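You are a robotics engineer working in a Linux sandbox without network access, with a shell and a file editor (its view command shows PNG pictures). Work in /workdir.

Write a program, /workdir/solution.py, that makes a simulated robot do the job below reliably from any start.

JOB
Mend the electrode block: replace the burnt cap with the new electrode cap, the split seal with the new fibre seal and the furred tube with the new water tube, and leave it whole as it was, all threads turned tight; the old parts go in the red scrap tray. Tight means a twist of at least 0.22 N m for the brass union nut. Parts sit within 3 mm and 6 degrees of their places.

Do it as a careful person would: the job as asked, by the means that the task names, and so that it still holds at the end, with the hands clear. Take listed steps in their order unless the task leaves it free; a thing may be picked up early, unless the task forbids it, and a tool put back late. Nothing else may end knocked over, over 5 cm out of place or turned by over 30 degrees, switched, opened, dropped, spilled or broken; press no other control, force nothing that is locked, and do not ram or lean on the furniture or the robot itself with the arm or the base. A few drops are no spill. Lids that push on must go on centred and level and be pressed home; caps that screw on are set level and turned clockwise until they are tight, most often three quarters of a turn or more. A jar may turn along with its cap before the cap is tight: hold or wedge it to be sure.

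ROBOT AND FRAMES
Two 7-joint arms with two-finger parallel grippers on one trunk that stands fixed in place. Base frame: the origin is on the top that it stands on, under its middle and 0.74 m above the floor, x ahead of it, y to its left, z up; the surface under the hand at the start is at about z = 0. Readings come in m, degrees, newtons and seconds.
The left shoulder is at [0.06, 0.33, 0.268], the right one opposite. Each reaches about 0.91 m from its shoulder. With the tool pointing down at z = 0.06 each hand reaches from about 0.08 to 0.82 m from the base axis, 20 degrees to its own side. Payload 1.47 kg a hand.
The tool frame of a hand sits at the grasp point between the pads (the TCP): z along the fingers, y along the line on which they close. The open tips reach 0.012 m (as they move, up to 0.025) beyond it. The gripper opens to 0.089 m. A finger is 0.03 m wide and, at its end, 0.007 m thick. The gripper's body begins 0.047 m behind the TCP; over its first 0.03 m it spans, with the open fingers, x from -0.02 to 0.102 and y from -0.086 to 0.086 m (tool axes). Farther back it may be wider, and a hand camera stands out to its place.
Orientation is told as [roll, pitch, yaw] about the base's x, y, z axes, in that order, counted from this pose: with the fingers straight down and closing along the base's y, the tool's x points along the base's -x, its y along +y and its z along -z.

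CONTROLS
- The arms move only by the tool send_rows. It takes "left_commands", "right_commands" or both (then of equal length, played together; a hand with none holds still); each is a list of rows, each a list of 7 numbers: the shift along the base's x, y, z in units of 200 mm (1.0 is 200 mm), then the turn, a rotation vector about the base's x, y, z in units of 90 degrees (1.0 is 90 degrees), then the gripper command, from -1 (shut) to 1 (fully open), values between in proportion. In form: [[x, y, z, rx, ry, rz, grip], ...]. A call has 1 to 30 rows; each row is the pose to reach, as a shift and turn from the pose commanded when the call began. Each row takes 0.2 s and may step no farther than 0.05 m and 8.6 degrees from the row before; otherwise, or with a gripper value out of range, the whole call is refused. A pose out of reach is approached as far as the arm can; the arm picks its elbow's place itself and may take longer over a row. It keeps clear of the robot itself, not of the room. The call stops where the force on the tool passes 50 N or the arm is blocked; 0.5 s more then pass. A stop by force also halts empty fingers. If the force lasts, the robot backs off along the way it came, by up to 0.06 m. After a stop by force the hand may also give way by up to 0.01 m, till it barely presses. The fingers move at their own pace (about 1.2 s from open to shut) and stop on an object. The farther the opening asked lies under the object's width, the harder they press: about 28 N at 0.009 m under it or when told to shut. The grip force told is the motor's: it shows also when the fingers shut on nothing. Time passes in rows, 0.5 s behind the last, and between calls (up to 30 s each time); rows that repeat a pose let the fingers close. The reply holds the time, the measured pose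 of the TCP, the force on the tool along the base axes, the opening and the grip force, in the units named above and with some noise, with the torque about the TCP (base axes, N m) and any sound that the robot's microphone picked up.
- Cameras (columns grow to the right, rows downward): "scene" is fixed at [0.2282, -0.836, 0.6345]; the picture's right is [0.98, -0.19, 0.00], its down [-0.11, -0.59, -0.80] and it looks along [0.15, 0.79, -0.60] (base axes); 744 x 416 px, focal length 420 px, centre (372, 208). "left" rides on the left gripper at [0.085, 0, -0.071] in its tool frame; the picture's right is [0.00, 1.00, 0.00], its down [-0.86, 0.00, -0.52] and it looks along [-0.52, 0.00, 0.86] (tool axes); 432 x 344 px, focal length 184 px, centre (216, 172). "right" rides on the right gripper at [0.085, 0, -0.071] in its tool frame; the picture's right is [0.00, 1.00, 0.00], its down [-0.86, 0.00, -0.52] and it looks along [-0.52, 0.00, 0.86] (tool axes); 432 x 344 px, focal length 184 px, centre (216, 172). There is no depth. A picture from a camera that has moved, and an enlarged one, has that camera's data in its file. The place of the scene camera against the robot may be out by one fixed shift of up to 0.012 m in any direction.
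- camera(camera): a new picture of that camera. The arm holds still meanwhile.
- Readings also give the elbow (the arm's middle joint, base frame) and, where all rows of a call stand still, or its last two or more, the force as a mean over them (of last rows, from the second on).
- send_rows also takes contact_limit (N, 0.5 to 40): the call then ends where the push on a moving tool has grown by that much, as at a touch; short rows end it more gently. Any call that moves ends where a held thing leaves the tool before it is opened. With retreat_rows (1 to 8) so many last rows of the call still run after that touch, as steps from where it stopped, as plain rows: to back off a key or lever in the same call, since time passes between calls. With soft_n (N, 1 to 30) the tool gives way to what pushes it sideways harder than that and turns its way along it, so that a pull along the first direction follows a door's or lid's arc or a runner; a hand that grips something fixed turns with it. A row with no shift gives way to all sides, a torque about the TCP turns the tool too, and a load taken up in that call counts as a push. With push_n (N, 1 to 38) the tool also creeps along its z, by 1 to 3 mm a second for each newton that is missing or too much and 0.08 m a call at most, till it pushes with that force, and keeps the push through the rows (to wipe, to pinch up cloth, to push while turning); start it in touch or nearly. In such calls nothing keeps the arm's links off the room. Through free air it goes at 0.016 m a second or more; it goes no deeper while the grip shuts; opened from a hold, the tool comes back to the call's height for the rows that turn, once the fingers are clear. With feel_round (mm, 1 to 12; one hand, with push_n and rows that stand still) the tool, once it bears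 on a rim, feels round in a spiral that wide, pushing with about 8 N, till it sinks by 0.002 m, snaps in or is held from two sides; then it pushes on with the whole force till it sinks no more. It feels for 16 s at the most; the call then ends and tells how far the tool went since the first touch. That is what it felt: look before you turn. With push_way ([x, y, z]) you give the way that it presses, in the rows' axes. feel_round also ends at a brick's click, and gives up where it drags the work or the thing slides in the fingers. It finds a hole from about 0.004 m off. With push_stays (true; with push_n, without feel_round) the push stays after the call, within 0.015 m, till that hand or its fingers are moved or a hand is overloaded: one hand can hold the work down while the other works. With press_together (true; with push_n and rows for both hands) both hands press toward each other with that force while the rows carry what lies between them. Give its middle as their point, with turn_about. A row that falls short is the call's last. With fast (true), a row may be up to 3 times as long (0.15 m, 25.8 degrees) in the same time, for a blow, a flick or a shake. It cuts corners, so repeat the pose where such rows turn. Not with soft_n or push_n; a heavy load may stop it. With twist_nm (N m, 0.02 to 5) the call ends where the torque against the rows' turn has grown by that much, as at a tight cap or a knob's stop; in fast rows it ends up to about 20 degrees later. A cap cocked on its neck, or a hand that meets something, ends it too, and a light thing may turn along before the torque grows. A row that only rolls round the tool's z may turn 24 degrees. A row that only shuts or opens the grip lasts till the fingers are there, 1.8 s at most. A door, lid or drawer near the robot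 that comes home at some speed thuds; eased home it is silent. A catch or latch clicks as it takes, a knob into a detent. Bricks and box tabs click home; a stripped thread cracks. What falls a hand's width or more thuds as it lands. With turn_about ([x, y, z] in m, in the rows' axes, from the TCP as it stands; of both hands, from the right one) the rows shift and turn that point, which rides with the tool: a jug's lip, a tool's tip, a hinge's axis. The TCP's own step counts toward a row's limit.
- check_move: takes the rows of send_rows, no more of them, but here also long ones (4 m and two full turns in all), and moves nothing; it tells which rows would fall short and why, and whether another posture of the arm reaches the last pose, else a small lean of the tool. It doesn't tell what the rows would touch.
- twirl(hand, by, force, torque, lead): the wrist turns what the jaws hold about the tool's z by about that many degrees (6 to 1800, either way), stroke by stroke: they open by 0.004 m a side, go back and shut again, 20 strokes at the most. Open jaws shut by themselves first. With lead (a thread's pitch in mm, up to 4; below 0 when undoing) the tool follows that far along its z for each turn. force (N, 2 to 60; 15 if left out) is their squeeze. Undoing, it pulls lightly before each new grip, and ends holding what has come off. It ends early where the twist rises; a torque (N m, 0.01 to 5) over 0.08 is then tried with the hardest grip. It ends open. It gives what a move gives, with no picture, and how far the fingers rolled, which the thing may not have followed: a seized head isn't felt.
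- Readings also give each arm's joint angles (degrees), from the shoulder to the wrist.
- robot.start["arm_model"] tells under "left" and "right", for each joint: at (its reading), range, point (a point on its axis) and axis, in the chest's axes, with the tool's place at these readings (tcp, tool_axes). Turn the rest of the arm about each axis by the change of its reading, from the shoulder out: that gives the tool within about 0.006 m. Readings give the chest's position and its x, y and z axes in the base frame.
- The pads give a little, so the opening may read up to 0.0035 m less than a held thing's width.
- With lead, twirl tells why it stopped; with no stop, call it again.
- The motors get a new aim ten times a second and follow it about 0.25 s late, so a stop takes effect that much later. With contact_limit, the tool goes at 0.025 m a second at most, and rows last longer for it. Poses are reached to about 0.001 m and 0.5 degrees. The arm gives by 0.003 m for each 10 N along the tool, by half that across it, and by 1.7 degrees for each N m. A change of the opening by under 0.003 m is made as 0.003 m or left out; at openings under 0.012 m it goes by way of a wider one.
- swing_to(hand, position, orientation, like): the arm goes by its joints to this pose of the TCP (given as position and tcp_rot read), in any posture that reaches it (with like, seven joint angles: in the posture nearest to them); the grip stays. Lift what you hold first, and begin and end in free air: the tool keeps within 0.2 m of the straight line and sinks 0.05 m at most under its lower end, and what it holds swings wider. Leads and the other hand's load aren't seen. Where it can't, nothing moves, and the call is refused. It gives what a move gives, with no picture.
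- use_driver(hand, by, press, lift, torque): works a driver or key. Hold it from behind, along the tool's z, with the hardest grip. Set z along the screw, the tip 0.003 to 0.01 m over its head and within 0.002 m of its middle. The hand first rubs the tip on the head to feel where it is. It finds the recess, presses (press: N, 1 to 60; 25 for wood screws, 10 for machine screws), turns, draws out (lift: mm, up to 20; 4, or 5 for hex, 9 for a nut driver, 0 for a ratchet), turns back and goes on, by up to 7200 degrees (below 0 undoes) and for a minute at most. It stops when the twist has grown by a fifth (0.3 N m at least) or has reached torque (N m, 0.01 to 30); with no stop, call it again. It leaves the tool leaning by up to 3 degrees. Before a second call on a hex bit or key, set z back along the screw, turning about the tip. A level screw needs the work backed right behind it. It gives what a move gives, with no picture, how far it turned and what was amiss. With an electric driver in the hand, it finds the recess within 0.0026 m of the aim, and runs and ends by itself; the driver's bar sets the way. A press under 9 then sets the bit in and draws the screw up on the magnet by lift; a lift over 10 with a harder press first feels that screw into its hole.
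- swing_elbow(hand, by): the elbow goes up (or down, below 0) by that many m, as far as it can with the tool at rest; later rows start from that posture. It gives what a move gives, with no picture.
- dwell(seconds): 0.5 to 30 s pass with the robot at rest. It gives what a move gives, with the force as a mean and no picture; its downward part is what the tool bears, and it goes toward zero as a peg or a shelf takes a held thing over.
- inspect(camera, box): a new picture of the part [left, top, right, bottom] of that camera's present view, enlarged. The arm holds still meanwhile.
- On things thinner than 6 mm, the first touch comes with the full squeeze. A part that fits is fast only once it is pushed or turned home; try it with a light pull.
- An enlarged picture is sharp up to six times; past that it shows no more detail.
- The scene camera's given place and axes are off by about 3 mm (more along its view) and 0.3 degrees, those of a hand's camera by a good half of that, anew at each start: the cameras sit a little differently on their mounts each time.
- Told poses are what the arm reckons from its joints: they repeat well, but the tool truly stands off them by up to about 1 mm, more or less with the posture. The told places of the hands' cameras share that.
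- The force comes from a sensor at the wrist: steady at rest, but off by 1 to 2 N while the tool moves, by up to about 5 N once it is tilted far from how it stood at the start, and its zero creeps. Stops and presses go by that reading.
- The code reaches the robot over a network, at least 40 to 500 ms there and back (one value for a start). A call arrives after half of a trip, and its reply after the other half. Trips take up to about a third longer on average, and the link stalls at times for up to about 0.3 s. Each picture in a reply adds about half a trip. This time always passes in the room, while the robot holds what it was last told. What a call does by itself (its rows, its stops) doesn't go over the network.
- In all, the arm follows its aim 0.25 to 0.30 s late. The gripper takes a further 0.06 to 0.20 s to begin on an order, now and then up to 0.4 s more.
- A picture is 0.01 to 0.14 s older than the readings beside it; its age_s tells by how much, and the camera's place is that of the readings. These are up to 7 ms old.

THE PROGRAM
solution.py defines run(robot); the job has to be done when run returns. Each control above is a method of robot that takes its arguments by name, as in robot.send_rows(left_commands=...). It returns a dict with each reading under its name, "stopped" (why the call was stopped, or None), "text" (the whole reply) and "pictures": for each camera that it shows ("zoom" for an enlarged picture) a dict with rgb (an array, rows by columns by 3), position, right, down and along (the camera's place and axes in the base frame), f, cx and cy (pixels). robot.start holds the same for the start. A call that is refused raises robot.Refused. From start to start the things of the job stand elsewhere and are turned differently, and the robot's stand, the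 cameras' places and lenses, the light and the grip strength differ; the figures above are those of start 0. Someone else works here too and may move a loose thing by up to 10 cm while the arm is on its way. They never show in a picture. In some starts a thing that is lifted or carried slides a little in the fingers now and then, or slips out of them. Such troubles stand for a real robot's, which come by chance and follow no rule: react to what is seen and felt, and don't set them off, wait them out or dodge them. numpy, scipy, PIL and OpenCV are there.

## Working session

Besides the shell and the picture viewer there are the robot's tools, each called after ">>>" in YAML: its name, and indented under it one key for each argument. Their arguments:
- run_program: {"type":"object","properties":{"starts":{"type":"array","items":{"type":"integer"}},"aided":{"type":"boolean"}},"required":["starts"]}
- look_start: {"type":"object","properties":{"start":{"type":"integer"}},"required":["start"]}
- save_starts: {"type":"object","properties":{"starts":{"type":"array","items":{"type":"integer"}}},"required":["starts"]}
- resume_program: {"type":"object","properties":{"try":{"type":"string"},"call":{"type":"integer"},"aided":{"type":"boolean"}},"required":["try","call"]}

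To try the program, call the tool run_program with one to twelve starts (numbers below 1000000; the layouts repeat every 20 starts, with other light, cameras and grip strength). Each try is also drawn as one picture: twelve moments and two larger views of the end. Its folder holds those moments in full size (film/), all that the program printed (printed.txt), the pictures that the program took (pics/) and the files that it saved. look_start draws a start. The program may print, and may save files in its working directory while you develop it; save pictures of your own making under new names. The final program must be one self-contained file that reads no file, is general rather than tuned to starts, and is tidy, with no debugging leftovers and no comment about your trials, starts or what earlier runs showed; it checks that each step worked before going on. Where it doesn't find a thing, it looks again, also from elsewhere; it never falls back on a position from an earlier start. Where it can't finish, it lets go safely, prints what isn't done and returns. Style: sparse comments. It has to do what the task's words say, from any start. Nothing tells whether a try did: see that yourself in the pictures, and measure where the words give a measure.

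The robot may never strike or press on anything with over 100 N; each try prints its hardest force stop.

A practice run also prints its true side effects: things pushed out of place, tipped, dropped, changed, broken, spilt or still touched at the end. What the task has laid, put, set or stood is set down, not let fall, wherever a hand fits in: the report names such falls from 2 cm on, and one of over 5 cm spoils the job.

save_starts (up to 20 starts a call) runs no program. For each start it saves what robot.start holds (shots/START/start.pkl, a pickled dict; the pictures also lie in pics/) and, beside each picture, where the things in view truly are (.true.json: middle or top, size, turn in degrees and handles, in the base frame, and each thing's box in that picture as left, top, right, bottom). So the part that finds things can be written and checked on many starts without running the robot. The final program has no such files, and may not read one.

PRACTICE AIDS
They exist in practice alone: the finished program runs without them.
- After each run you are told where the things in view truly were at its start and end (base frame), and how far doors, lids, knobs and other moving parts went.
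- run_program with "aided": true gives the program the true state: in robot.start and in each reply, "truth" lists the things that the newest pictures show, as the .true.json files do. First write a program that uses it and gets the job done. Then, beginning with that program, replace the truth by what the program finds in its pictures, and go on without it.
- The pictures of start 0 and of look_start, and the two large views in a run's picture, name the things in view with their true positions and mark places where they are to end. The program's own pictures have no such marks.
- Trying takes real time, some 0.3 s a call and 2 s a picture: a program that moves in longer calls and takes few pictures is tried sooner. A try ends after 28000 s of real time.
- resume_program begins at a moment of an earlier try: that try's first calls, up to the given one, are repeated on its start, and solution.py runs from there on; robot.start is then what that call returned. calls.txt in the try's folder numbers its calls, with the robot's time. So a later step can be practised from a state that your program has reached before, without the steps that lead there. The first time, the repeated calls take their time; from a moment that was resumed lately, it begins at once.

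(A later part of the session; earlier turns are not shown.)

```bash
cd /workdir && cat src/p2_shapes.py src/p3_find.py
```

```text
def raised(outline, height):
    return [(c[0], c[1] + height, *c[2:]) for c in outline]


DOME = [(2.7 + 7.05 * np.cos(a), 13 + 9 * np.sin(a), 0) for a in np.radians(np.arange(0, 91, 2))]
CAP_OUTLINE = [(7, 0), (10, 0), (10, 8.8, 0), (9.75, 9), *DOME, (0, 22), (0, 9), (7, 9, 0)]
SHANK_OUTLINE = [(6, 0), (8.6, 0, 0), (9.4, 0.8), (9.4, 18, 0), (13.2, 18, 0), (14, 18.8), (14, 21.2), (13.2, 22),
                 (10, 22), (10, 57.2), (9.2, 58, 0), (0, 58), (0, 40), (6, 40, 0)]
NUT_OUTLINE = [(16.2, 0), (19, 0), (19, 16, 0), (18.6, 22), (11.8, 22), (10.8, 20.8), (10.8, 17), (16.2, 17, 0)]
SEAL_OUTLINE = [(11.2, 0), (14.2, 0), (15, 0.8), (15, 3.2), (14.2, 4), (11.2, 4), (10.3, 3.1), (10.3, 0.9)]
TUBE_OUTLINE = [(2.5, 0), (3.6, 0, 0), (4, 0.4), (4, 51.6, 0), (3.6, 52), (2.8, 52), (2.5, 51.7, 0)]

# Grip is where the fingertips end over the underside, seat the underside's height in the block, and entry
# the height over the seat at which the part is still clear.
Kind = namedtuple("Kind", "shape width grip squeeze seat entry reversible", defaults=[False])
CAP = Kind(Shape([CAP_OUTLINE]), 0.02, 0.002, 0.0, 0.106, 0.012)
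SHANK = Kind(Shape([SHANK_OUTLINE, raised(CAP_OUTLINE, 58)]), 0.02, 0.0346, 0.0, 0.048, 0.037)
NUT = Kind(Shape([NUT_OUTLINE]), 0.038, 0.01, 0.0, 0.054, 0.07)
SEAL = Kind(Shape([SEAL_OUTLINE]), 0.03, -0.001, 0.025, 0.062, 0.023, True)
TUBE = Kind(Shape([TUBE_OUTLINE]), 0.008, 0.038, 0.0, 0.03, 0.038, True)
THREAD_LENGTH, THREAD_PITCH = 0.0065, 0.002

HOLE = Shape([[(11, 0, 0), (10.25, 0), (10.25, -1, 0)]], screens=[[(10.25, 0), (10.25, -1), (14, -1), (14, 0)]])
ELECTRODE = Shape([raised(NUT_OUTLINE, 54), raised(SHANK_OUTLINE, 48), raised(CAP_OUTLINE, 106)],
                  screens=[[(0, 46), (15, 46), (15, 66), (0, 66)]])


class Colour(namedtuple("Colour", "hue spread saturation value")):
    """A range of colours, with the table taken as white."""

    def __call__(self, hsv):
        hue, saturation, value = np.moveaxis(hsv, -1, 0)
        return ((np.abs(wrap(hue - self.hue)) <= self.spread) & (self.saturation[0] <= saturation)
                & (saturation <= self.saturation[1]) & (self.value[0] <= value) & (value <= self.value[1]))


COPPER = Colour(20, 8, (0.36, 1), (0.45, 9))
BRASS = Colour(39, 8, (0.55, 1), (0.35, 9))
RED = Colour(0, 9, (0.5, 1), (0.4, 9))
SHADED_RED = RED._replace(value=(0.12, 9))
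BLUE = Colour(220, 15, (0.3, 1), (0.25, 9))
BURNT = Colour(15, 25, (0.12, 0.6), (0.05, 0.6))
BROWN = Colour(15, 11, (0.24, 0.62), (0.22, 0.78))
OLIVE = Colour(40, 13, (0.28, 0.68), (0.15, 0.78))
STEEL = Colour(0, 180, (0, 0.22), (0.3, 9))

SOCKET_PITCH, HOLE_PITCH = 0.07, 0.06
BOARD_TOP, BAR_TOP, HOLE_FLOOR, TRAY_RIM, TRAY_FLOOR = 0.018, 0.026, 0.006, 0.036, 0.004
TRAY_SIZE = 0.162, 0.122


def rows_of_four(points, pitch, slack):
    """Evenly spaced rows among the points, each from left to right."""
    for a, b in combinations(sorted(points, key=lambda p: -p[1]), 2):
        if abs(apart(a, b) - 3 * pitch) < 1.5 * slack:
            row = np.array([min(points, key=lambda p: apart(p, a + (b - a) * t)) for t in np.arange(4) / 3])
            even = row.mean(axis=0) + np.outer(np.arange(4) - 1.5, unit(b - a)) * pitch
            if np.abs(row - even).max() < slack:
                yield even


def find_sockets(view):
    nuts = [b.middle for b in view.blobs(BRASS(view.hsv), 0.069) if 0.026 < b.length < 0.07 and b.width > 0.012]
    for row in rows_of_four(nuts, SOCKET_PITCH, 0.01):
        if np.sum(COPPER(view.sample(view.hsv, view.project(row + UP * 0.03)[None]))) >= 3:
            yield row * [1, 1, 0]


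def shade(view):
    """The brightness of each pixel against that of its surroundings."""
    grey = view.tones[..., 0]
    return grey / (cv2.medianBlur(grey.astype(np.uint8), 31) + 1.0)


def find_board(view):
    """The parts board's row of big holes, and its small holes with the least empty one first."""
    shades = shade(view)
    holes = [b.middle for b in view.blobs((shades < 0.66) & (view.hsv[..., 1] < 0.35), BOARD_TOP)
             if 0.015 < b.width and b.length < 0.028]
    darkest = ndimage.minimum_filter(shades, 3)
    for row in rows_of_four(holes, HOLE_PITCH, 0.004):
        inward = np.cross(UP, row[1] - row[0])
        sides = [(view.sample(darkest, view.project(small)[None])[0], small) for small in (row + inward, row - inward)]
        dark, small = min(sides, key=lambda side: np.sort(side[0])[1])
        if np.sort(dark)[1] < 0.8 and view.shows(small).all():
            yield row, small[np.argsort(-dark)]


def find_tray(view):
    red = cv2.morphologyEx(RED(view.hsv).astype(np.uint8), cv2.MORPH_CLOSE, np.ones((3, 3)))
    for blob in view.blobs(red, TRAY_RIM - 0.004):
        if -0.012 < blob.length - TRAY_SIZE[0] < 0.035 and -0.012 < blob.width - TRAY_SIZE[1] < 0.035:
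            yield blob


class Part:
    """Origin is the middle of its lower end, places are where it may stand, missed the ways in which a grip failed."""

    def __init__(self, name, kind, colour, places=(), worn=False):
        self.name, self.kind, self.colour, self.places, self.worn = name, kind, colour, list(places), worn
        self.shape, self.width = kind.shape, kind.width
        self.origin, self.axis, self.fallen, self.missed = None, UP, False, []

    def middle(self):
        return self.origin + self.axis * self.shape.high / 2

    def top(self):
        return self.middle()[2] + self.shape.depth(-self.axis)

    def hold(self):
        """The point of its axis by which it is taken."""
        return self.origin + self.axis * self.kind.grip if self.axis[2] > 0.8 else self.middle()

    def follow(self, arm):
        self.origin, self.axis = arm.p + arm.R @ arm.grasp[0], arm.R @ arm.grasp[1]

    def solid(self):
        return self.middle(), bearing(self.axis), np.hypot(*self.axis[:2]) * self.shape.high / 2, 0, self.shape.radius, self.top()


class Bench:
    """What stands on the table, as rounded boxes: middle, heading, half length, half width, rounding and top."""

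    def __init__(self, sockets, holes, small_holes, tray):
        self.sockets, self.holes, self.small_holes, self.tray = sockets, holes, small_holes, tray
        self.inward = unit(small_holes.mean(axis=0) - holes.mean(axis=0))
        self.loose, self.open = set(), None

    def floors(self):
        block, row, inward = self.sockets.mean(axis=0), bearing(self.sockets[0] - self.sockets[3]), bearing(self.inward)
        return [(block - 0.008 * heading(row - 90), row, 0.163, 0.054, 0, 0.012), (block, row, 0.137, 0.03, 0, 0.046),
                (self.holes.mean(axis=0) + 0.09 * self.inward, inward, 0.125, 0.12, 0, BOARD_TOP),
                (self.tray.middle, self.tray.heading, TRAY_SIZE[0] / 2, TRAY_SIZE[1] / 2, 0, TRAY_FLOOR),
                *((hole + 0.18 * self.inward, inward, 0.018, 0.006, 0.003, BAR_TOP) for hole in self.holes),
                *((socket, 0, 0, 0, 0.015, SEAL.seat) for socket in self.sockets)]

    def walls(self):
        sides = [(self.tray.heading + 90 * k, TRAY_SIZE[k % 2] / 2, TRAY_SIZE[1 - k % 2] / 2) for k in range(4)]
        return [(self.tray.middle + heading(along) * out, along + 90, half, 0, 0.003, TRAY_RIM) for along, out, half in sides]

    def obstacles(self):
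        block, row = self.sockets.mean(axis=0), bearing(self.sockets[0] - self.sockets[3])
        solids = [(block + 0.04 * heading(row - 90), row, 0.08, 0.022, 0, 0.04),
                  (np.zeros(3), 0, 0, 0, 0.03, 1.0), (np.zeros(3), 0, 0, 0, 0.06, 0.05)]
        solids += [(socket, 0, 0, 0, *size) for index, socket in enumerate(self.sockets) if index != self.open
                   for size in ((0.019, 0.076), (0.01, 0.128))]
        return solids + self.walls() + [part.solid() for part in self.loose]

    @staticmethod
    def aside(points, solid):
        middle, along, length, width, rounding, _ = solid
        local = np.abs((points - middle) @ np.transpose([heading(along), heading(along + 90)]))
        return np.maximum(np.linalg.norm(np.maximum(local - [length, width], 0), axis=-1) - rounding, 0)

    def level(self, points):
        """The height of what a thing would rest on here."""
        return np.max([floor[5] * (self.aside(points, floor) == 0) for floor in self.floors()], axis=0)

    def distances(self, points):
        """From each point to each solid."""
        return np.stack([np.hypot(self.aside(points, solid), np.maximum(points[..., 2] - solid[5], 0))
                         for solid in self.floors() + self.obstacles()], axis=-1)

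    def crowding(self, p, R, opening, limbs):
        """How close the hand and the limbs come to things, the table and the signs that lean at the back."""
        tip, side = tip_reach(opening), opening / 2
        balls = np.array([(x, y * s, z, r) for s in (-1, 1) for x, y, z, r in (
            (-0.01, side + 0.004, tip - 0.005, 0.005), (0.01, side + 0.004, tip - 0.005, 0.005),
            (0, side + 0.008, tip - 0.028, 0.012), (0, side + 0.016, -0.025, 0.018), (0, side + 0.02, -0.06, 0.024),
            (0, 0.02, -0.095, 0.04), (0.08, 0.006, -0.071, 0.025), (0, 0, -0.16, 0.05), (0, 0, -0.25, 0.055))])
        middles, sizes = np.hsplit(np.vstack([np.c_[p + balls[:, :3] @ R.T, balls[:, 3]], *limbs]), [3])
        back = max(self.sockets[:, 0].max() + 0.11, p[0] + 0.035) + 0.4 * middles[:, 2] - middles[:, 0]
        room = np.c_[self.distances(middles), back, middles[:, 2] + 0.017] - sizes
        return np.sum(np.maximum(0.02 - room, 0) ** 2) / 0.02 ** 2

    def foothold(self, part, R, opening):
        """Where the fingertips go to grip the part: beside a step or a wall they move over, or else end higher."""
        aim = part.hold()
        if part.axis[2] < 0.8:
            aim = aim + R[:, 2] * ([-0.005, -0.005, 0.007] if part.shape.high > 0.04 else 0.007)
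        span = opening / 2 + 0.007
        spread = np.array(list(product(np.linspace(-0.016, 0.016, 7), np.linspace(-span, span, 15), [0])))
        beside = np.abs(spread[:, 1]) > part.width / 2 + 0.002
        options = []
        for over in (0, 0.005, -0.005, 0.009, -0.009):
            tips = aim + unit(R[:, 0] * [1, 1, 0]) * over
            points = tips + spread @ R.T
            levels = np.maximum(self.level(points) * beside, TRAY_RIM * (self.room(points, self.walls()) < 0.001))
            rise = max(0, *(levels + 0.0004 - points[:, 2]))
            options.append((rise + abs(over) / 3, over, tips + UP * rise))
        return min(options)[2]

    def room(self, spots, solids):
        return np.min([self.aside(spots, solid) for solid in solids], axis=0)

    def free_spots(self, arms):
        """The spots with most room on the bare table within easy reach of the arms."""
        x, y = np.meshgrid(np.arange(0.15, self.sockets[:, 0].min() - 0.02, 0.012), np.arange(-0.3, 0.55, 0.012))
        spots = np.c_[x.ravel(), y.ravel(), 0 * x.ravel()]
        for arm in arms:
            spots = spots[arm.reaches(spots) & (np.abs(arm.radius(spots) - 0.45) < 0.21)]
        room = self.room(spots, self.floors() + self.obstacles())
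        return spots[room >= min(0.055, 0.8 * room.max())]

    def tray_spot(self, arm):
        """A free spot in the tray, on its far side if the near one is hard to reach."""
        middle, along = at_height(self.tray.middle, TRAY_FLOOR), self.tray.heading
        spots = np.array([middle + heading(along) * a + heading(along + 90) * b
                          for a in np.linspace(-0.05, 0.05, 21) for b in np.linspace(-0.03, 0.03, 13)])
        reach = arm.radius(spots)
        return spots[np.argmax(20 * np.minimum(self.room(spots, self.obstacles()), 0.042) + reach + 4 * np.minimum(reach, NEAR))]

    def patches(self, view, part):
        """Where something of the part's colour and size lies; with an earlier view to go by, something new."""
        mask = part.colour(view.hsv)
        if view.earlier:
            mask &= view.changed()
        elif part.colour is STEEL:
            mask &= np.abs(shade(view) - 1) > 0.15
        mask = cv2.morphologyEx(mask.astype(np.uint8), cv2.MORPH_CLOSE, np.ones((3, 3)))
        size, found = np.hypot(part.shape.high, 2 * part.shape.radius), []
        for blob in view.blobs(mask, 0.02):
            sight = np.outer(np.linspace(0.3, -0.02, 81), unit(view.eye - blob.middle)) + blob.middle
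            blocked = (self.distances(sight).min(axis=1) == 0) | (sight[:, 2] < 0.004)
            spot = sight[max(np.argmax(blocked) - 2, 0)] if blocked.any() else sight[-1]
            if (0.3 * size < blob.length < 1.7 * size and view.shows(spot) and self.room(spot, self.obstacles()) > 0.002
                    and -0.03 < spot[0] < self.sockets[:, 0].max() + 0.24 and abs(spot[1]) < 0.8):
                found.append(spot)
        return found

    def recognise(self, part, views, spot):
        """The pose of the part, standing, lying or upside down near the spot, that best explains the views."""
        shape, steps = part.shape, np.arange(-3, 3.1, 0.2)
        grid = np.array([(x, y, 0, 0, 0, 0) for x in steps for y in steps])
        headings = np.arange(0, 180 if part.kind.reversible else 360, 6 if shape.high > 0.04 else 15)
        axes = [UP, *([] if part.kind.reversible else [-UP]), *map(heading, headings)]

        def sightings(middle, axis):
            ways = freedoms(0.01 * np.eye(3), 0.2 * np.eye(3), middle)
            return [Sighting(shape, view, middle - axis * shape.high / 2, axis, ways) for view in views]

        def best(middle, axis, amounts):
            pair = sightings(middle, axis)
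            scores = np.mean([s.likeness(amounts, part.colour) for s in pair], axis=0)
            origin, axis = pair[0].pose(amounts[np.argmax(scores)])
            return scores.max(), origin + axis * shape.high / 2, axis
        spots = spot + 0.01 * grid[:, :3]
        free = self.room(spots, self.obstacles()) > 0.003
        levels = self.level(spots)
        found = [best(at_height(spot, z + shape.depth(axis)), axis, grid[free & (levels == z)])
                 for z in set(levels[free]) for axis in axes]
        random = np.random.default_rng(0)
        for spread in (0.8, 0.4, 0.2):
            found = [best(middle, axis, np.vstack([np.zeros(6), random.normal(0, spread, (900, 6)) * [0.4, 0.4, 0.5, 1, 1, 1]]))
                     for _, middle, axis in sorted(found, key=lambda f: -f[0])[:8]]
        fits = []
        for score, middle, axis in found:
            pair = sightings(middle, axis)
            with suppress(Trouble):
                amounts, quality = refine(pair, np.zeros(6), (0.0008, *BLURS))
                body = shape.body(*pair[0].pose(amounts))
                sunk = np.mean(body[:, 2] < self.level(body) - 0.003)
                log('  hyp', round(quality, 2), round(score, 2), round(sunk, 2))  # dev
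                if quality > 0.3 and sunk < 0.15 and np.mean([view.share(part.colour, body) for view in views]) > 0.45:
                    fits.append(Fit(*pair[0].pose(amounts), (quality + score) / 2))
        fit = max(fits, key=lambda fit: fit.quality, default=None)
        log('recognise', part.name, spot * 1000, fit and (fit.origin * 1000, fit.axis, fit.quality))  # dev
        return fit._replace(axis=UP * np.sign(fit.axis[2])) if fit and abs(fit.axis[2]) > 0.99 else fit
```

```bash
cd /workdir && cat src/p4_work.py
```

```text
# Azimuth (outward) and distance from the shoulder, wrist angle and pitch.
LOOKOUTS = [(20, 0.30, 135, 15), (-45, 0.55, 0, 0), (-35, 0.34, -135, 10), (-55, 0.46, -135, 8), (-10, 0.44, 0, 0),
            (-65, 0.30, 0, 0), (-10, 0.30, 0, 0), (45, 0.30, 0, 0)]
TIP_OVER = 45


class Worker:
    """Finding, taking and placing things, with one arm at a time."""

    def __init__(self, robot):
        self.arms = self.left, self.right = Arm(robot, "left"), Arm(robot, "right")
        self.arm, self.bench, self.views = self.right, None, {}

    def swing(self, azimuth, radius, wrist, pitch=0.0, z=0.36):
        arm = self.arm
        p = at_height(arm.shoulder + radius * heading(arm.sign * azimuth), z)
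        arm.swing(p, attitude(arm.yaw(p, wrist), pitch))

    def park(self):
        self.swing(65, 0.38, -120, z=0.33)

    def use(self, arm, spot=None):
        """Goes on with that arm, or with the other one if it alone reaches the spot."""
        if spot is not None and not arm.reaches(spot):
            arm = next((other for other in self.arms if other.reaches(spot)), arm)
        if arm is not self.arm:
            self.park()
        self.arm = arm
        return arm

    def view_from(self, arm, lookout):
        self.use(arm)
        self.swing(*lookout)
        if not arm.held and arm.opening < FULL_OPENING:
            arm.jaws(FULL_OPENING)
        view = arm.look()
        view.earlier = self.views.get((arm, lookout))
        return view

    def look_round(self, arms):
        for lookouts in (LOOKOUTS[:3], LOOKOUTS[3:]):
            for arm, lookout in product(arms, lookouts):
                with suppress(Unreachable):
                    yield self.view_from(arm, lookout)

    def seek(self, find, name, views, arms):
        """The first find in these views, or else in new ones from all round."""
        for view in chain(list(views), self.look_round(arms)):
            for found in find(view):
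                return found
        raise Trouble(f"the {name} was not found")

    def overlook(self, point):
        arm = self.arm
        reach = arm.radius(point)
        reach, wrist = (max(reach + 0.05, 0.23), 0) if reach < 0.3 else (min(reach - 0.05, 0.62), -135)
        p = at_height(arm.shoulder + reach * heading(arm.azimuth(point)), 0.22)
        arm.travel(p, attitude(arm.yaw(p, wrist)))

    def survey(self):
        """Finds the block, the board and the tray. The pictures are kept, to show later what has changed."""
        for key in product(self.arms, LOOKOUTS[:3]):
            with suppress(Unreachable):
                self.views[key] = self.view_from(*key)
        views = list(self.views.values())[::-1]
        sockets = self.seek(find_sockets, "electrode block", views, self.arms)
        holes, small_holes = self.seek(find_board, "parts board", views, self.arms)
        self.bench = Bench(sockets, holes, small_holes, self.seek(find_tray, "scrap tray", views, self.arms[::-1]))
        log('bench', sockets[0] * 1000, holes[0] * 1000, small_holes[0] * 1000, self.bench.tray.middle * 1000)  # dev

    def both_sides(self, p, point, radius):
        """Two enlarged views of a point from opposite sides, in which errors of height cancel."""
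        arm = self.arm
        wrist = np.copysign(90, arm.wound())
        arm.travel(p, attitude(arm.yaw(p, wrist)))
        view = arm.look(point, radius)
        arm.roll(-2 * arm.sign * wrist)
        return [view, arm.look(point, radius)]

    def calibrate(self, index):
        """Learns how the hand's camera sits by viewing one electrode from two sides and two heights."""
        arm, socket = self.arm, self.bench.sockets[index]
        arm.opening = 0.06
        sightings = []
        for z in (0.24, 0.165):
            for view in self.both_sides(at_height(socket, z), socket + UP * 0.09, 0.05):
                axes = view.hand[1].T
                ways = [freedoms(np.diag([0.01, 0.01, 0.0003])), freedoms(-0.002 * axes, -0.004 * axes, view.eye)]
                sightings.append(Sighting(ELECTRODE, view, socket, UP, np.vstack(ways)))
        start = np.mean([search(s, 0.014, 2) for s in sightings], axis=0)
        amounts, quality = refine(sightings, start, (0.0012, 0.0012, 0.0008, *BLURS))
        log('calibrate', arm.side, socket * 1000 + amounts[:3] * [10, 10, .3], amounts[3:6] * 2, amounts[6:] * 0.23, round(quality, 2))  # dev
        if quality < 0.35:
            raise Trouble("the electrodes could not be measured")
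        arm.mount = arm.mount + amounts[3:] * np.repeat([0.002, 0.004], 3)
        self.bench.sockets += amounts[:3] * [0.01, 0.01, 0]

    def measure_socket(self, index):
        socket = self.bench.sockets[index]
        self.arm.opening = 0.054
        fit = locate(ELECTRODE, self.both_sides(at_height(socket, 0.165), socket + UP * 0.087, 0.053), socket, UP, lift=0.001)
        if fit.quality < 0.3:
            raise Trouble("an electrode could not be measured")
        socket[:] = fit.origin

    def crowding(self, p, R, opening):
        """How tight a pose is; with a leaning tool the wrist, the forearm and any strain count too."""
        limbs = self.arm.limbs(p, R) if R[2, 2] > -0.94 else []
        return self.bench.crowding(p, R, opening, limbs or []) + 5 * (limbs is None)

    def stance(self, point, cost, up=-UP):
        """The attitude of least cost in which the hand can work at the point, with the tool's way up pointing up."""
        arm = self.arm

        def option(wrist):
            R = arm.lean(point) @ attitude(arm.yaw(point, wrist)) @ aligning(up, -UP)
            if not arm.held:
                R = aligning(R[:, 1], unit(R[:, 1] * [1, 1, 0])) @ R
            return cost(R) + abs(wrist + 120) / 1000 + max(abs(wrist) - 135, 0) / 50, wrist, R
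        widest = 160 if arm.held or NEAR - 0.02 < arm.radius(point) < FAR + 0.01 else 30
        return min(map(option, range(-widest, widest + 1, 5)))[2]

    def peer(self, point):
        """Brings the empty hand over the point, turned to where it has most room."""
        self.hover(point, self.stance(point, lambda R: self.crowding(point - R[:, 2] * 0.025, R, self.arm.opening)))

    def hover(self, tips, R):
        arm, p = self.arm, tips - R[:, 2] * 0.085
        if R[2, 2] > -0.8 > arm.R[2, 2]:
            arm.travel(arm.aloft(p), attitude(angles(R)[0]))
        arm.travel(p, R)

    def picture(self, shape, origin, axis, margin):
        return self.arm.look(origin + axis * (shape.low + shape.high) / 2, shape.radius + 0.35 * (shape.high - shape.low) + margin)

    def sidelong(self, point, yaw, within):
        """Whether there is room to come at the point with the tool leaning far over."""
        R = attitude(yaw, TIP_OVER)
        p = at_height(point, max(point[2], 0.012))
        return all(self.crowding(p - back * R[:, 2], R, 0.054) < within for back in (0.02, 0.085))

    def clearing(self, taker):
        """A new spot and an attitude in which to set the held part down, such that the taker can go on with it."""
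        arm = self.arm
        foot, up = arm.rest()
        spots = sorted(self.bench.free_spots({arm, taker})[::3], key=lambda spot: abs(apart(spot, arm.p) - 0.08))
        for (now, later), spot, wrist in product([(0.02, 0.02), (0.3, 0.3), (0.3, np.inf)], spots, range(-135, 136, 15)):
            R = attitude(arm.yaw(spot, wrist)) @ aligning(up, -UP)
            axis = R @ arm.grasp[1]
            yaw = bearing(axis) if axis[2] > -0.8 else arm.yaw(spot, wrist)
            if self.crowding(spot - R @ foot, R, 0.05) < now and (
                    axis[2] > 0.8 or taker is not arm or all(self.sidelong(spot, yaw + off, later) for off in (0, -12, 12))):
                return spot, R
        raise Trouble("there is no room to stand a part up")

    def attack(self, part):
        """The attitude in which to take the part as it lies: leaning far over where it can be stood up from there."""
        arm, bench, axis = self.arm, self.bench, part.axis
        arm.opening = part.width + 0.016
        if axis[2] < 0.8 and not part.worn and not part.missed:
            yaws = bearing(axis) + np.arange(0, 360, 15 if axis[2] < -0.8 else 180 if part.kind.reversible else 360)
            for yaw in sorted(yaws, key=lambda yaw: abs(abs(arm.wrist(part.origin, yaw)) - 100)):
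                if self.sidelong(part.middle(), yaw, 0.5):
                    return attitude(yaw, TIP_OVER)
        across = bench.inward if part.kind is SEAL and abs(part.origin[2] - BAR_TOP) < 0.003 else axis

        def cost(R):
            tips = bench.foothold(part, R, arm.opening)
            return (self.crowding(tips - R[:, 2] * tip_reach(part.width), R, arm.opening) + 500 * tips[2]
                    + 30 * (R[:, 1] @ across) ** 2 + sum(3 * (R[:, 1] @ way) ** 16 for way in part.missed))
        return self.stance(part.hold(), cost)

    def confirm(self, part, origin, axis=UP):
        """Looks closely for the part in about this pose; gives the attitude in which to grip it, or None."""
        floor = min(self.bench.level(origin), origin[2] + 0.033) if axis[2] > 0.99 else -1.0
        guess = copy(part)
        for _ in range(2):
            guess.origin, guess.axis = origin, axis
            R = self.attack(guess)
            self.hover(guess.hold(), R)
            view = self.picture(part.shape, origin, axis, 0.012)
            fit = locate(part.shape, [view], origin, axis, floor - 0.001)
            body = part.shape.body(fit.origin, fit.axis)
            log('   colour', part.name, round(view.share(part.colour, body[body[:, 2] > floor]), 2))  # dev
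            if fit.quality < 0.35 or view.share(part.colour, body[body[:, 2] > floor]) < 0.4:
                return None
            if apart(fit.origin, origin) < 0.005:
                part.origin, part.axis = fit.origin, fit.axis
                return R
            origin, axis = fit.origin, fit.axis

    def leads(self, part):
        """Where the part may be: where it was last, then wherever something like it shows in ever more pictures."""
        views, tried = list(self.views.values()), []
        last = part.middle() if part.origin is not None else next(iter(part.places), None)
        if last is not None:
            views, tried = [], [at_height(last, self.bench.level(last) + part.shape.radius)]
            yield tried[0]
            with suppress(Unreachable):
                self.overlook(last)
                views.append(self.arm.look(tried[0], 0.12))
        for view in chain(views, self.look_round(sorted(self.arms, key=lambda arm: arm is not self.arm))):
            for spot in sorted(self.bench.patches(view, part), key=lambda p: p[0] if last is None else apart(p, last)):
                if all(apart(spot, other) > 0.025 for other in tried):
                    tried.append(spot)
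                    yield spot

    def examine(self, part, spot):
        """Looks for the part near the spot, however it lies; gives the attitude in which to grip it, or None."""
        self.arm.opening = 0.06
        if apart(spot, self.bench.tray.middle) < 0.13:
            self.overlook(self.bench.tray.middle)
            self.bench.tray = next(find_tray(self.arm.look()), self.bench.tray)
        fit = self.bench.recognise(part, self.both_sides(self.arm.aloft(spot), spot, 0.045 + part.shape.high / 2), spot)
        return fit and self.confirm(part, fit.origin, fit.axis)

    def find(self, part, arm):
        """Tries the places where the part should stand, then those where it may lie; gives the attitude to grip it in."""
        for check, spot in chain(product([self.confirm], part.places), zip(repeat(self.examine), self.leads(part))):
            self.use(arm, spot)
            with suppress(Unreachable):
                R = check(part, spot)
                if R is not None:
                    return R
        raise Trouble(f"the {part.name} was not found")

    def fetch(self, part, arm):
        """Takes the part up, wherever it is by now; a good one that has fallen over is first stood up again."""
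        self.bench.loose.discard(part)
        for _ in range(8):
            if not self.arm.held:
                self.grip(part, self.find(part, arm))
            if self.arm is arm and (part.worn or not part.fallen):
                return
            spot, way = self.clearing(arm)
            self.lower(spot, lambda R: 100 * np.sum((R - way) ** 2))
            self.let_go(spot)
        raise Trouble(f"the {part.name} could not be stood up")

    def grip(self, part, R):
        arm, reach = self.arm, tip_reach(part.width)
        tips = self.bench.foothold(part, R, arm.opening)
        p = tips - R[:, 2] * reach
        part.missed.append(R[:, 1])
        blocked = arm.move(p + UP * (max(part.top(), TRAY_RIM) - tips[2] + 0.008 + 0.015 * abs(R[2, 0])), R)
        if blocked or arm.move(p, R, step=0.005, contact_limit=6) and arm.p[2] - p[2] > 0.003:
            raise Trouble(f"the fingers met something at the {part.name}")
        arm.settle(at_height(p, arm.p[2]) if arm.stop else p, R, within=0.0006)
        arm.jaws(part.kind.squeeze)
        log('grip', part.name, arm.width, arm.squeeze, part.axis, angles(R))  # dev
        if not arm.grips(part):
            arm.jaws(part.width + 0.016)
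            raise Trouble(f"the {part.name} was not between the fingers")
        axis = unit(arm.R.T @ part.axis * [1, 0, 1])
        origin = arm.R.T @ (part.hold() - arm.p) * [1, 0, 1] - axis * (part.axis @ (part.hold() - part.origin))
        if part.kind.reversible and axis[2] > 0:
            origin, axis = origin + axis * part.shape.high, -axis
        arm.held, arm.grasp, part.fallen, part.missed = part, (origin, axis), part.axis[2] < 0.8, []
        part.places = [] if part.fallen else [part.origin]
        arm.move(arm.p + UP * 0.02, step=0.005)

    def regard(self):
        """Measures how the held part sits in the fingers; it may have slid down or swung."""
        arm, part = self.arm, self.arm.held
        origin, axis = arm.p + arm.R @ arm.grasp[0], arm.R @ arm.grasp[1]
        view = self.picture(part.shape, origin - UP * 0.004, axis, 0.01)
        x, y, z = arm.R.T
        guesses = [(0, 0.0005), (0.004, 0.0005), (0.008, 0.0005), (0.012, 0.0005), (0, 0.004), (0.006, 0.004)]
        guesses += [(slid, 0.0005) for slid in np.arange(0.016, part.shape.high - part.kind.grip, 0.004)]
        fits = []
        for slid, loose in guesses:
            if slid > 0.012 and max(fit.quality for fit in fits) > 0.45:
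                break
            ways = freedoms([0.003 * UP, loose * x, 0.0005 * y], [0.05 * y, 0.01 * x], arm.p + 0.016 * z)
            sighting = Sighting(part.shape, view, origin - UP * slid, axis, ways[[0, 3, 1, 2, 4]])
            amounts, quality = refine([sighting], search(sighting, 0.003, 2 if loose < 0.001 else 3))
            fits.append(Fit(*sighting.pose(amounts), quality - 0.05 * (slid > 0) - 0.08 * (loose > 0.001)))
        fit = max(fits, key=lambda fit: fit.quality)
        log('regard', part.name, 'was', arm.grasp[0] * 1000, np.degrees(arm.grasp[1][:2]), 'seen', arm.R.T @ (fit.origin - arm.p) * 1000, np.degrees(arm.R.T @ fit.axis)[:2], 'q', np.array([f.quality for f in fits]))  # dev
        if np.linalg.norm(fit.origin - origin) > 0.0025 or fit.quality < 0.45: log('NOTE', 'slid', part.name, arm.R.T @ (fit.origin - origin) * 1000, np.degrees(arm.R.T @ fit.axis)[:2], round(fit.quality, 2))  # dev
        if fit.quality > 0.35:
            arm.grasp = arm.R.T @ (fit.origin - arm.p), arm.R.T @ fit.axis

    def underside(self):
        return self.arm.p + self.arm.R @ self.arm.rest()[0]

    def carry(self, point, height, wish=lambda R: 0.0):
        """Brings the held part to that height over the point, ready to be set down."""
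        arm = self.arm
        foot, up = arm.rest()
        R = self.stance(point, lambda R: self.crowding(point - R @ foot, R, arm.held.width + 0.012) + wish(R), up)
        arm.travel(point + UP * height - R @ foot, R)

    def let_go(self, place):
        arm, part = self.arm, self.arm.held
        arm.held = None
        part.follow(arm)
        part.places = [place] if part.axis[2] > 0.9 else []
        arm.jaws(part.width + 0.012)

    def insert(self, seat, entry, slack=0.003):
        """Lowers the held part into its seat; where it catches, it is eased in, then felt in, then looked at anew."""
        arm, part = self.arm, self.arm.held
        part.places.append(seat)
        aids = [] if part.kind is SEAL else [dict(force=6, rows=2, feel_round=4)]
        if part.kind not in (SEAL, TUBE):
            aids.insert(0, dict(force=8, soft_n=1))
        for _ in range(3):
            self.carry(seat, entry + 0.014)
            self.regard()
            R = aligning(arm.R @ arm.grasp[1], UP) @ arm.R
            arm.settle(seat + UP * entry, R, arm.grasp[0])
            arm.feel(-UP * (entry + 0.004), 2.5)
            for aid in [None] + aids:
                if aid:
                    arm.press(**aid)
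                log('insert', part.name, aid, (self.underside() - seat) * 1000)  # dev
                if self.underside()[2] - seat[2] < slack:
                    return self.let_go(seat)
            arm.move(arm.p + UP * (seat[2] + entry + 0.005 - self.underside()[2]), step=0.005)
        raise Trouble(f"the {part.name} did not go in")

    def lower(self, spot, wish=lambda R: 0.0):
        """Brings the held part down until it rests."""
        arm = self.arm
        self.carry(spot, 0.022, wish)
        touched = arm.feel(-UP * 0.022, 2.5, step=0.004) or arm.feel(-UP * 0.012, 2.5, step=0.002)
        if abs(self.underside()[2] - spot[2]) > 0.0025: log('NOTE', 'lowered', arm.held.name, touched, (self.underside() - spot) * 1000)  # dev
        log('lower', arm.held.name, touched, (self.underside() - spot) * 1000)  # dev
        if not touched and self.underside()[2] > spot[2]:
            raise Trouble(f"the {arm.held.name} could not be set down")

    def set_aside(self):
        part, spot = self.arm.held, min(self.bench.free_spots([self.arm]), key=lambda spot: apart(spot, self.arm.p))
        self.lower(spot)
        self.let_go(spot)
        self.bench.loose.add(part)

    def persist(self, step, tries=3):
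        for left in reversed(range(tries)):
            try:
                return step()
            except Trouble as trouble:
                if not left:
                    raise
                print(f"Trying again: {trouble}.")

    def catch(self, part):
        """After a slip the fingers shut again. They keep a part that they caught in the air, and open otherwise."""
        arm = self.arm
        part.follow(arm)
        arm.call("dwell", seconds=1.5)
        log('SLIP', part.name, part.origin * 1000, arm.width, arm.squeeze)  # dev
        arm.look()  # dev
        if arm.grips(part) and all(apart(place, part.origin) > 0.005 for place in part.places):
            arm.held = part
            return self.regard()
        part.places = [place for place in part.places if apart(place, part.origin) < 0.03]
        arm.jaws(part.width + 0.012)

    def transfer(self, part, arm, deliver):
        """Takes the part and delivers it; one that is lost on the way is found again."""
        def attempt():
            try:
                self.fetch(part, arm)
                deliver()
            except Slipped:
                self.catch(part)
                raise
        self.persist(attempt, 6)
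```

```bash
cd /workdir && cat src/p5_job.py src/dev_hook.py tmp/e10.py tmp/rs.py tmp/e7.py tmp/t24.py tmp/t25.py
```

```text
STROKE = 300


class Job(Worker):
    def __init__(self, robot):
        super().__init__(robot)
        self.todo = ["burnt cap", "split seal", "furred tube"]
        self.lost, self.unfinished, self.rack = [], None, None

    def scrap(self):
        """Sets the held part down in the tray, which may have been moved."""
        arm, bench = self.arm, self.bench
        self.overlook(bench.tray.middle)
        bench.tray = self.seek(find_tray, "scrap tray", [arm.look()], [arm])
        part, spot = arm.held, bench.tray_spot(arm)
        self.lower(spot)
        before = spot + 0.024 * np.array([heading(bearing(arm.R[:, 0]) + a) for a in range(-50, 51, 5)])
        red = arm.look().share(SHADED_RED, before)
        log('red', red, spot * 1000)  # dev
        if red < 0.5:
            raise Trouble("the scrap tray has moved")
        self.let_go(spot)
        bench.loose.add(part)

    def discard(self, name, kind, colour, seat):
        """Takes a worn part to the tray. If it is lost on the way, the mending goes on without it."""
        part = Part(name, kind, colour, [seat], worn=True)
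        try:
            self.transfer(part, self.right, self.scrap)
        except Trouble:
            if self.arm.held or part.places:
                raise
            self.lost.append(name)

    def seated(self, part, seat, slack):
        return self.confirm(part, seat) is not None and apart(part.origin, seat) < slack

    def fit_cap(self, seat):
        arm, cap = self.arm, self.arm.held
        arm.sounds.clear()
        self.insert(seat, CAP.entry, 0.004)
        top = seat + UP * (CAP.shape.high + tip_reach(0))
        arm.travel(top + UP * 0.012, attitude(angles(arm.R)[0]))
        arm.jaws(0)
        for force in (22, 30):
            arm.press(force, 16, soft_n=2)
            log('press', arm.force, (arm.p - top) * 1000)  # dev
            arm.move(arm.p + UP * 0.02)
            if any("snap" in sound for sound in arm.sounds):
                break
        else:
            raise Trouble("the cap did not snap on")
        if not self.seated(cap, seat, 0.002):
            raise Trouble("the cap is not on its shank")

    def change_cap(self):
        bench = self.bench
        index = int(np.argmax([sum(view.share(BURNT, CAP.shape.body(socket + UP * CAP.seat, UP)) for view in self.views.values())
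                               for socket in bench.sockets]))
        self.use(self.right)
        self.persist(lambda: self.calibrate(index))
        self.discard("burnt cap", CAP, BURNT, bench.sockets[index] + UP * CAP.seat)
        self.use(self.left)
        self.persist(lambda: self.calibrate(index + 1 if index < 3 else 2))
        self.persist(lambda: self.measure_socket(index))
        self.transfer(Part("new cap", CAP, COPPER), self.left, lambda: self.fit_cap(bench.sockets[index] + UP * CAP.seat))
        self.todo.remove("burnt cap")

    def grip(self, part, R):
        socket = min(self.bench.sockets, key=lambda socket: apart(socket, part.origin))
        if part.kind is NUT and apart(socket, part.origin) < 0.006:
            return self.unscrew(part, socket)
        super().grip(part, R)

    def wind(self, wrist):
        """Turns the open hand to the start of its strokes. With the elbow up at their middle, it stays clear."""
        self.arm.roll_to(0, opening=0.048)
        self.arm.straighten(0.05)
        self.arm.roll_to(wrist)

    def unscrew(self, nut, socket):
        arm, depth = self.arm, NUT.grip + tip_reach(NUT.width)
        p = at_height(socket, NUT.seat + depth)
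        arm.move(at_height(p, 0.12))
        self.wind(-STROKE / 2)
        if arm.move(p, step=0.005, contact_limit=6):
            raise Trouble("the fingers met something at the nut")
        for stroke in range(8):
            arm.settle(at_height(p, arm.p[2]), attitude(angles(arm.R)[0]), within=0.0012 if stroke else 0.0005)
            arm.roll(STROKE, rise=THREAD_PITCH * STROKE / 360, opening=0)
            log('undo', stroke, arm.force, arm.torque, arm.width, arm.joints)  # dev
            here = arm.p
            if stroke >= 3 and not arm.feel(UP * 0.007, 4, step=0.002):
                arm.held, arm.grasp = nut, (UP * depth, -UP)
                nut.places = [socket + UP * (NUT.seat + THREAD_LENGTH)]
                return
            if stroke >= 3:
                arm.move(here)
            arm.roll_to(-STROKE / 2, opening=0.048)
        raise Trouble("the nut did not come off")

    def tighten(self, socket):
        arm = self.arm
        p = at_height(socket, NUT.seat + NUT.grip + tip_reach(NUT.width))
        self.wind(STROKE / 2)
        rest = np.mean([arm.idle_twist() for _ in range(5)])
        for stroke in range(8):
            arm.settle(p, attitude(angles(arm.R)[0]), within=0.0008)
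            arm.jaws(0.0335)
            stopped = arm.roll(-STROKE, rise=-THREAD_PITCH * STROKE / 360, twist_nm=0.08)
            log('screw', stroke, stopped, arm.joints[6], arm.force, arm.torque, arm.width, arm.squeeze)  # dev
            if stopped:
                arm.jaws(0)
                twists = [0.0] * 3
                while len(twists) < 25 and arm.joints[6] > -168 and np.mean(twists[-3:]) < 0.34:
                    arm.roll(-2)
                    twists.append(arm.torque[2] - rest)
                    if len(twists) > 8 and max(twists[-3:]) < 0.07:
                        break
                log('twists', np.array(twists))  # dev
                if np.convolve(twists, np.ones(3) / 3).max() > 0.29:
                    return arm.jaws(0.048)
            arm.roll_to(STROKE / 2, opening=0.048)
        raise Trouble("the nut did not get tight")

    def fit_nut(self, socket):
        nut, seat = self.arm.held, socket + UP * NUT.seat
        self.insert(seat + UP * THREAD_LENGTH, NUT.entry)
        nut.places.append(seat)
        self.tighten(socket)
        if not self.seated(nut, seat, 0.002):
            raise Trouble("the nut is not down on its seat")

    def find_rack(self, near):
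        """The floor of an empty big hole in the parts board, in which a shank can wait."""
        hole = min(self.bench.holes, key=lambda hole: apart(hole, near))
        self.peer(hole + UP * 0.02)
        fit = locate(HOLE, [self.picture(HOLE, hole, UP, 0.012)], hole, UP)
        if fit.quality < 0.3:
            raise Trouble("the parts board could not be measured")
        return at_height(fit.origin, HOLE_FLOOR)

    def service(self, index):
        """Opens a socket, renews what is worn in it and closes it again."""
        arm, bench = self.use(self.left), self.bench
        socket = bench.sockets[index]
        if self.rack is None:
            self.rack = self.persist(lambda: self.find_rack(socket))
        self.persist(lambda: self.measure_socket(index))
        nut = Part("nut", NUT, BRASS, [socket + UP * NUT.seat])
        shank = Part("shank", SHANK, COPPER, [socket + UP * SHANK.seat])
        seal = Part("seal", SEAL, BLUE, [socket + UP * SEAL.seat])
        tube = Part("tube", TUBE, STEEL, [socket + UP * TUBE.seat])
        self.unfinished = index
        self.transfer(nut, arm, self.set_aside)
        bench.open = index
        self.transfer(shank, arm, lambda: self.insert(self.rack, 0.017, 0.005))
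        bench.loose.add(shank)
        self.use(self.right)
        self.arm.opening = 0.046
        self.persist(lambda: self.peer(seal.places[0]))
        view = self.arm.look(socket + UP * 0.07, 0.03)
        for part, name, colour, spares in ((seal, "split seal", BROWN, []),
                                           (tube, "furred tube", OLIVE, [at_height(h, HOLE_FLOOR) for h in bench.small_holes])):
            seat = socket + UP * part.kind.seat
            body = part.shape.body(seat, UP)
            body = body[body[:, 2] > SEAL.seat + 0.008 * (part is tube)]
            log('worn?', name, view.share(colour, body), view.share(part.colour, body))  # dev
            if name in self.todo and view.share(colour, body) > view.share(part.colour, body):
                self.discard(name, part.kind, colour, seat)
                part.places = spares
                self.transfer(part, arm, lambda: self.insert(seat, part.kind.entry, 0.004))
                self.todo.remove(name)
        self.use(arm)
        for part in (tube, seal):
            seat = socket + UP * part.kind.seat
            for _ in range(3):
                if self.seated(part, seat, 0.0014 if part is seal else 0.003):
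                    break
                self.transfer(part, arm, lambda: self.insert(seat, part.kind.entry, 0.004))
        self.transfer(shank, arm, lambda: self.insert(socket + UP * SHANK.seat, SHANK.entry))
        bench.open = None
        self.transfer(nut, arm, lambda: self.fit_nut(socket))
        self.unfinished = None

    def check_caps(self):
        """Puts back a cap that has come off on the way."""
        for socket in self.bench.sockets:
            cap, seat = Part("cap", CAP, COPPER), socket + UP * CAP.seat
            arm = self.use(self.left if self.left.radius(socket) < FAR else self.right)
            if not self.persist(lambda: self.seated(cap, seat, 0.005)):
                cap.origin = seat
                self.transfer(cap, arm, lambda: self.fit_cap(seat))

    def mend(self):
        self.survey()
        self.change_cap()
        for index in (1, 2, 3, 0):
            if self.todo:
                self.service(index)
        if self.todo:
            raise Trouble("no worn part was found")
        self.check_caps()

    def withdraw(self):
        """Sets down what is still held, lets go and takes the hand clear."""
        arm = self.arm
        if arm.held:
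            with suppress(Trouble):
                self.set_aside()
        if arm.held:
            arm.held = None
            with suppress(Trouble):
                arm.feel(-UP * arm.p[2], 3, step=0.005)
        with suppress(Trouble):
            arm.jaws(min(arm.width + 0.01, FULL_OPENING))
            self.park()

    def report(self):
        for name in self.todo:
            print(f"Not done: the {name} is not replaced.")
        for name in self.lost:
            print(f"Not done: the {name} is not set down in the scrap tray.")
        if self.unfinished is not None:
            print(f"Not done: socket {self.unfinished + 1} is not closed and tight.")


def run(robot):
    job = Job(robot)
    try:
        job.mend()
        print("The block is mended.")
    except Trouble as trouble:
        print(f"Stopped: {trouble}.")
    finally:
        job.withdraw()
        job.report()


import pickle, sys
np.set_printoptions(precision=2, suppress=True, linewidth=200)
DEV = dict(n=0, truth=None, clock=0, calls=0)
_look, _read = Arm.look, Arm.read
def look(self, point=None, radius=0.03):
    v = _look(self, point, radius)
    name = sys._getframe(1).f_code.co_name
    if name.startswith('<') or name == 'picture': name = sys._getframe(2).f_code.co_name
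    r = DEV['reply']; pic = r['pictures']['zoom' if point is not None else self.side]
    pickle.dump(dict(pic, name=name, side=self.side, p=self.p, R=self.R, width=self.width, truth=r.get('truth'), P=point, joints=self.joints,
                     mount=self.mount, white=v.white, held=self.held and self.held.name, grasp=self.grasp, call=DEV['calls']), open(f"{DEV['n']:03d}_{name}.pkl", 'wb'))
    DEV['n'] += 1; DEV['truth'] = r.get('truth')
    return v
Arm.look = look
def log(*a):
    line = ' '.join(map(str, (f"[{DEV['clock']:.0f}s c{DEV['calls']} p{DEV['n'] - 1}]", *a)))
    open('log.txt', 'a').write(line + '\n')
    if str(a[0]) in ('SLIP', 'NOTE') or DEV.get('loud'): print(line[:260])
class Spy:
    def __init__(self, robot): self.r, self.start, self.Refused = robot, robot.start, robot.Refused
    def __getattr__(self, name):
        def call(**k):
            DEV['calls'] += 1
            r = DEV['reply'] = getattr(self.r, name)(**k)
            if name == "check_move": return r
            DEV['clock'] = r.get('clock', DEV['clock'])
            extra = [l[:200] for l in r['text'].split('\n') if l.startswith('heard') or 'short' in l or 'left the tool' in l or 'blocked' in l]
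            if extra: log(name, extra)
            side = k.get('hand') or k.get('camera') or ('left' if 'left_commands' in k else 'right')
            rows = k.get(side + '_commands')
            g = lambda n: np.array(r[f'{side}_{n}'], float)
            if name not in ('camera', 'inspect'): open('moves.txt', 'a').write(' '.join(map(str, (DEV['calls'], f"{DEV['clock']:.1f}", side[0], sys._getframe(2).f_code.co_name + '<' + sys._getframe(3).f_code.co_name + '<' + sys._getframe(4).f_code.co_name + '<' + sys._getframe(5).f_code.co_name,
                (len(rows), np.array(rows[-1][:3]) * 200) if rows else name, {a: b for a, b in k.items() if 'commands' not in a and a not in ('like', 'position', 'orientation', 'hand')}, '->', g('position') * 1000, g('tcp_rot'), 'F', g('wrist_force'), 'w', g('gripper_width'), g('grip_force'), 'j', g('joint angles').round().astype(int), (r['stopped'] or '')[:90]))).replace('array', '') + '\n')
            return r
        return call
_run = run
def run(robot):
    if 'arm_model' not in robot.start: robot.start['arm_model'] = pickle.load(open('/workdir/shots/0/start.pkl', 'rb'))['arm_model']
    DEV['start'] = robot.start
    pickle.dump(dict(robot.start), open('start.pickle', 'wb'))
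    _run(Spy(robot))
_survey = Worker.survey
def survey(self):
    _survey(self); b = self.bench
    pickle.dump((b.sockets, b.holes, b.small_holes, tuple(b.tray), None, None), open('bench.pkl', 'wb'))
Worker.survey = survey

# own drops: opens the fingers at a random row of some carries
_follow = Arm.follow
DROPS = dict(rng=None, seen=set(), count=0)
def follow(self, poses, **options):
    part = self.held
    if DROPS['rng'] is None: DROPS['rng'] = np.random.default_rng(int(self.first_view.rgb.sum()) + SEED)
    rng, job = DROPS['rng'], DROPS['job']
    key = part and (part.name, job.unfinished, DROPS['leg'])
    if part and len(poses) > 7 and not options and key not in DROPS['seen']:
        DROPS['seen'].add(key)
        if rng.random() < CHANCE.get(part.name, 0.5):
            k = int(rng.integers(2, len(poses) - 1))
            _follow(self, poses[:k - 1])
            self.held, self.opening = None, part.width + 0.012
            _follow(self, poses[k - 1:k + 1])
            self.jaws(0)
            raise Slipped(f"own drop of the {part.name}")
    return _follow(self, poses, **options)
Arm.follow = follow
_transfer = Worker.transfer
def transfer(self, part, arm, deliver):
    DROPS['leg'] = DROPS.get('leg', 0) + 1
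    _transfer(self, part, arm, deliver)
Worker.transfer = transfer
_init = Job.__init__
def init(self, robot): DROPS['job'] = self; _init(self, robot)
Job.__init__ = init
_grip = Worker.grip
def grip(self, part, R):
    if part.axis[2] < 0.8: log('NOTE', 'take', part.name, (part.middle() * 1000).round(), part.axis, angles(R).round())
    _grip(self, part, R)
Worker.grip = grip
CHANCE = {'nut': 0.3, 'shank': 0.3, 'tube': 0.7, 'seal': 0.7, 'new cap': 0.7}
SEED = 1

# resume helper: rebuilds the job's memory from an earlier try's folder
import glob, pickle, types
def restore(robot, folder, call):
    n = int(folder.split('start')[1]); f = f'/workdir/runs/{folder}/start.pickle'
    job = Job(types.SimpleNamespace(start=pickle.load(open(f if glob.glob(f) else f'/workdir/shots/{n % 20}/start.pkl', 'rb'))))
    for arm in job.arms: arm.robot = robot; arm.read(robot.start)
    s, h, sh, tray, _, _ = pickle.load(open(f'/workdir/runs/{folder}/bench.pkl', 'rb'))
    job.bench = Bench(s, h, sh, Blob(*tray))
    pics = [pickle.load(open(f, 'rb')) for f in sorted(glob.glob(f'/workdir/runs/{folder}/[0-9]*.pkl'))]
    pics = [p for p in pics if p['call'] <= call]
    for arm in job.arms:
        mine = [p for p in pics if p['side'] == arm.side]
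        arm.first_view.white = mine[0]['white']; arm.mount = mine[-1]['mount']; arm.opening = 0 if arm.squeeze > 15 else arm.width
    for key, p in zip(product(job.arms, LOOKOUTS[:3]), pics):
        job.views[key] = View(p, types.SimpleNamespace(p=p['p'], R=p['R'], width=p['width'], mount=p['mount']), p['white'])
    return job
def placed(job, name, kind, colour, origin, axis=UP):
    part = Part(name, kind, colour, [np.array(origin)]); part.origin, part.axis = np.array(origin), np.array(axis); job.bench.loose.add(part); return part

def run(robot):
    job = restore(robot, '035_start12', 188); job.arm = job.right
    placed(job, 'cap', CAP, BURNT, [.321, -.371, .004]); placed(job, 'nut', NUT, BRASS, [.161, .06, 0])
    part = Part('split seal', SEAL, BROWN, [], worn=True); part.origin = np.array([.338, -.353, .195])
    job.arm.jaws(0.042)
    job.transfer(part, job.right, job.scrap)
    job.withdraw()
import sys,time
exec(open('/workdir/tmp/dv.py').read())
def log(*a): print(*a)
def bench(r):
    s,h,sh,tray,_,_=pickle.load(open(f'/workdir/runs/{r}/bench.pkl','rb')); return Bench(s,h,sh,Blob(*tray))
if __name__=='__main__':
    r='044_start7'; b=bench(r); vs=[load(f'/workdir/runs/{r}/031_*'),load(f'/workdir/runs/{r}/032_*')]
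    print(b.sockets, [ (t['name'],t['centre']) for t in vs[1].d['truth'] if 'cap' in t['name']])
    p=Part('cap',CAP,COPPER); fit=b.recognise(p,vs,np.array([.4656,-.023,.008]))
    ims=[draw(v,CAP.shape,fit.origin,fit.axis,3) for v in vs]
    f=locate(CAP.shape,vs,np.array([.467,-.024,.022]),-UP); print(f)
    ims+=[draw(v,CAP.shape,f.origin,f.axis,3) for v in vs]
    v=load(f'/workdir/runs/{r}/033_*'); f=locate(CAP.shape,[v],np.array([.467,-.024,.022]),-UP); ims.append(draw(v,CAP.shape,f.origin,f.axis,3))
    sheet(ims)
exec(open('/workdir/tmp/dv.py').read())
def log(*a): pass
r='044_start7'; vs=[load(f'/workdir/runs/{r}/{k}_*') for k in ('031','032','033')]
CAP2=Shape([[(7.1,1.2),(8.4,0),(10,0),(10,8.8,0),(9.75,9,0),*DOME,(0,22),(0,9),(7.1,9,0)]])
fits=[locate(CAP2,[v],np.array([.4673,-.0248,.022]),-UP) for v in vs]; print([(f.origin*1000,f.quality) for f in fits])
def scan(rs,hs,half):
    out=[]
    for r in rs:
        for h in hs:
            tot=[]
            for v,f in zip(vs,fits):
                toeye=unit((v.eye-f.origin)*[1,1,0]); side=np.cross(UP,toeye)
                a=np.radians(np.linspace(*half,40)); out_=np.outer(np.cos(a),toeye)+np.outer(np.sin(a),side)
                P=f.origin+f.axis*h/1000+out_*r/1000; T=np.cross(UP,out_); N=unit(np.cross(T,v.eye-P))
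                tot.append(v.edges(P,N,np.arange(-20,21)*0.00008)[:,20].mean())
            out.append((np.mean(tot),r,h))
    print([tuple(np.round(o,3).tolist()) for o in sorted(out)[::-1][:4]])
scan(np.arange(7.8,9.2,.1),[0],(0,360))
scan(np.arange(6.6,7.8,.1),np.arange(0.4,2.5,.2),(0,360))
scan([7.0,7.1,7.2],np.arange(7,13,.2),(120,240))
scan([10],np.arange(7,12,.2),(-50,50))
scan(np.arange(9.4,10.4,.1),np.arange(0,1,.2),(0,360))
```

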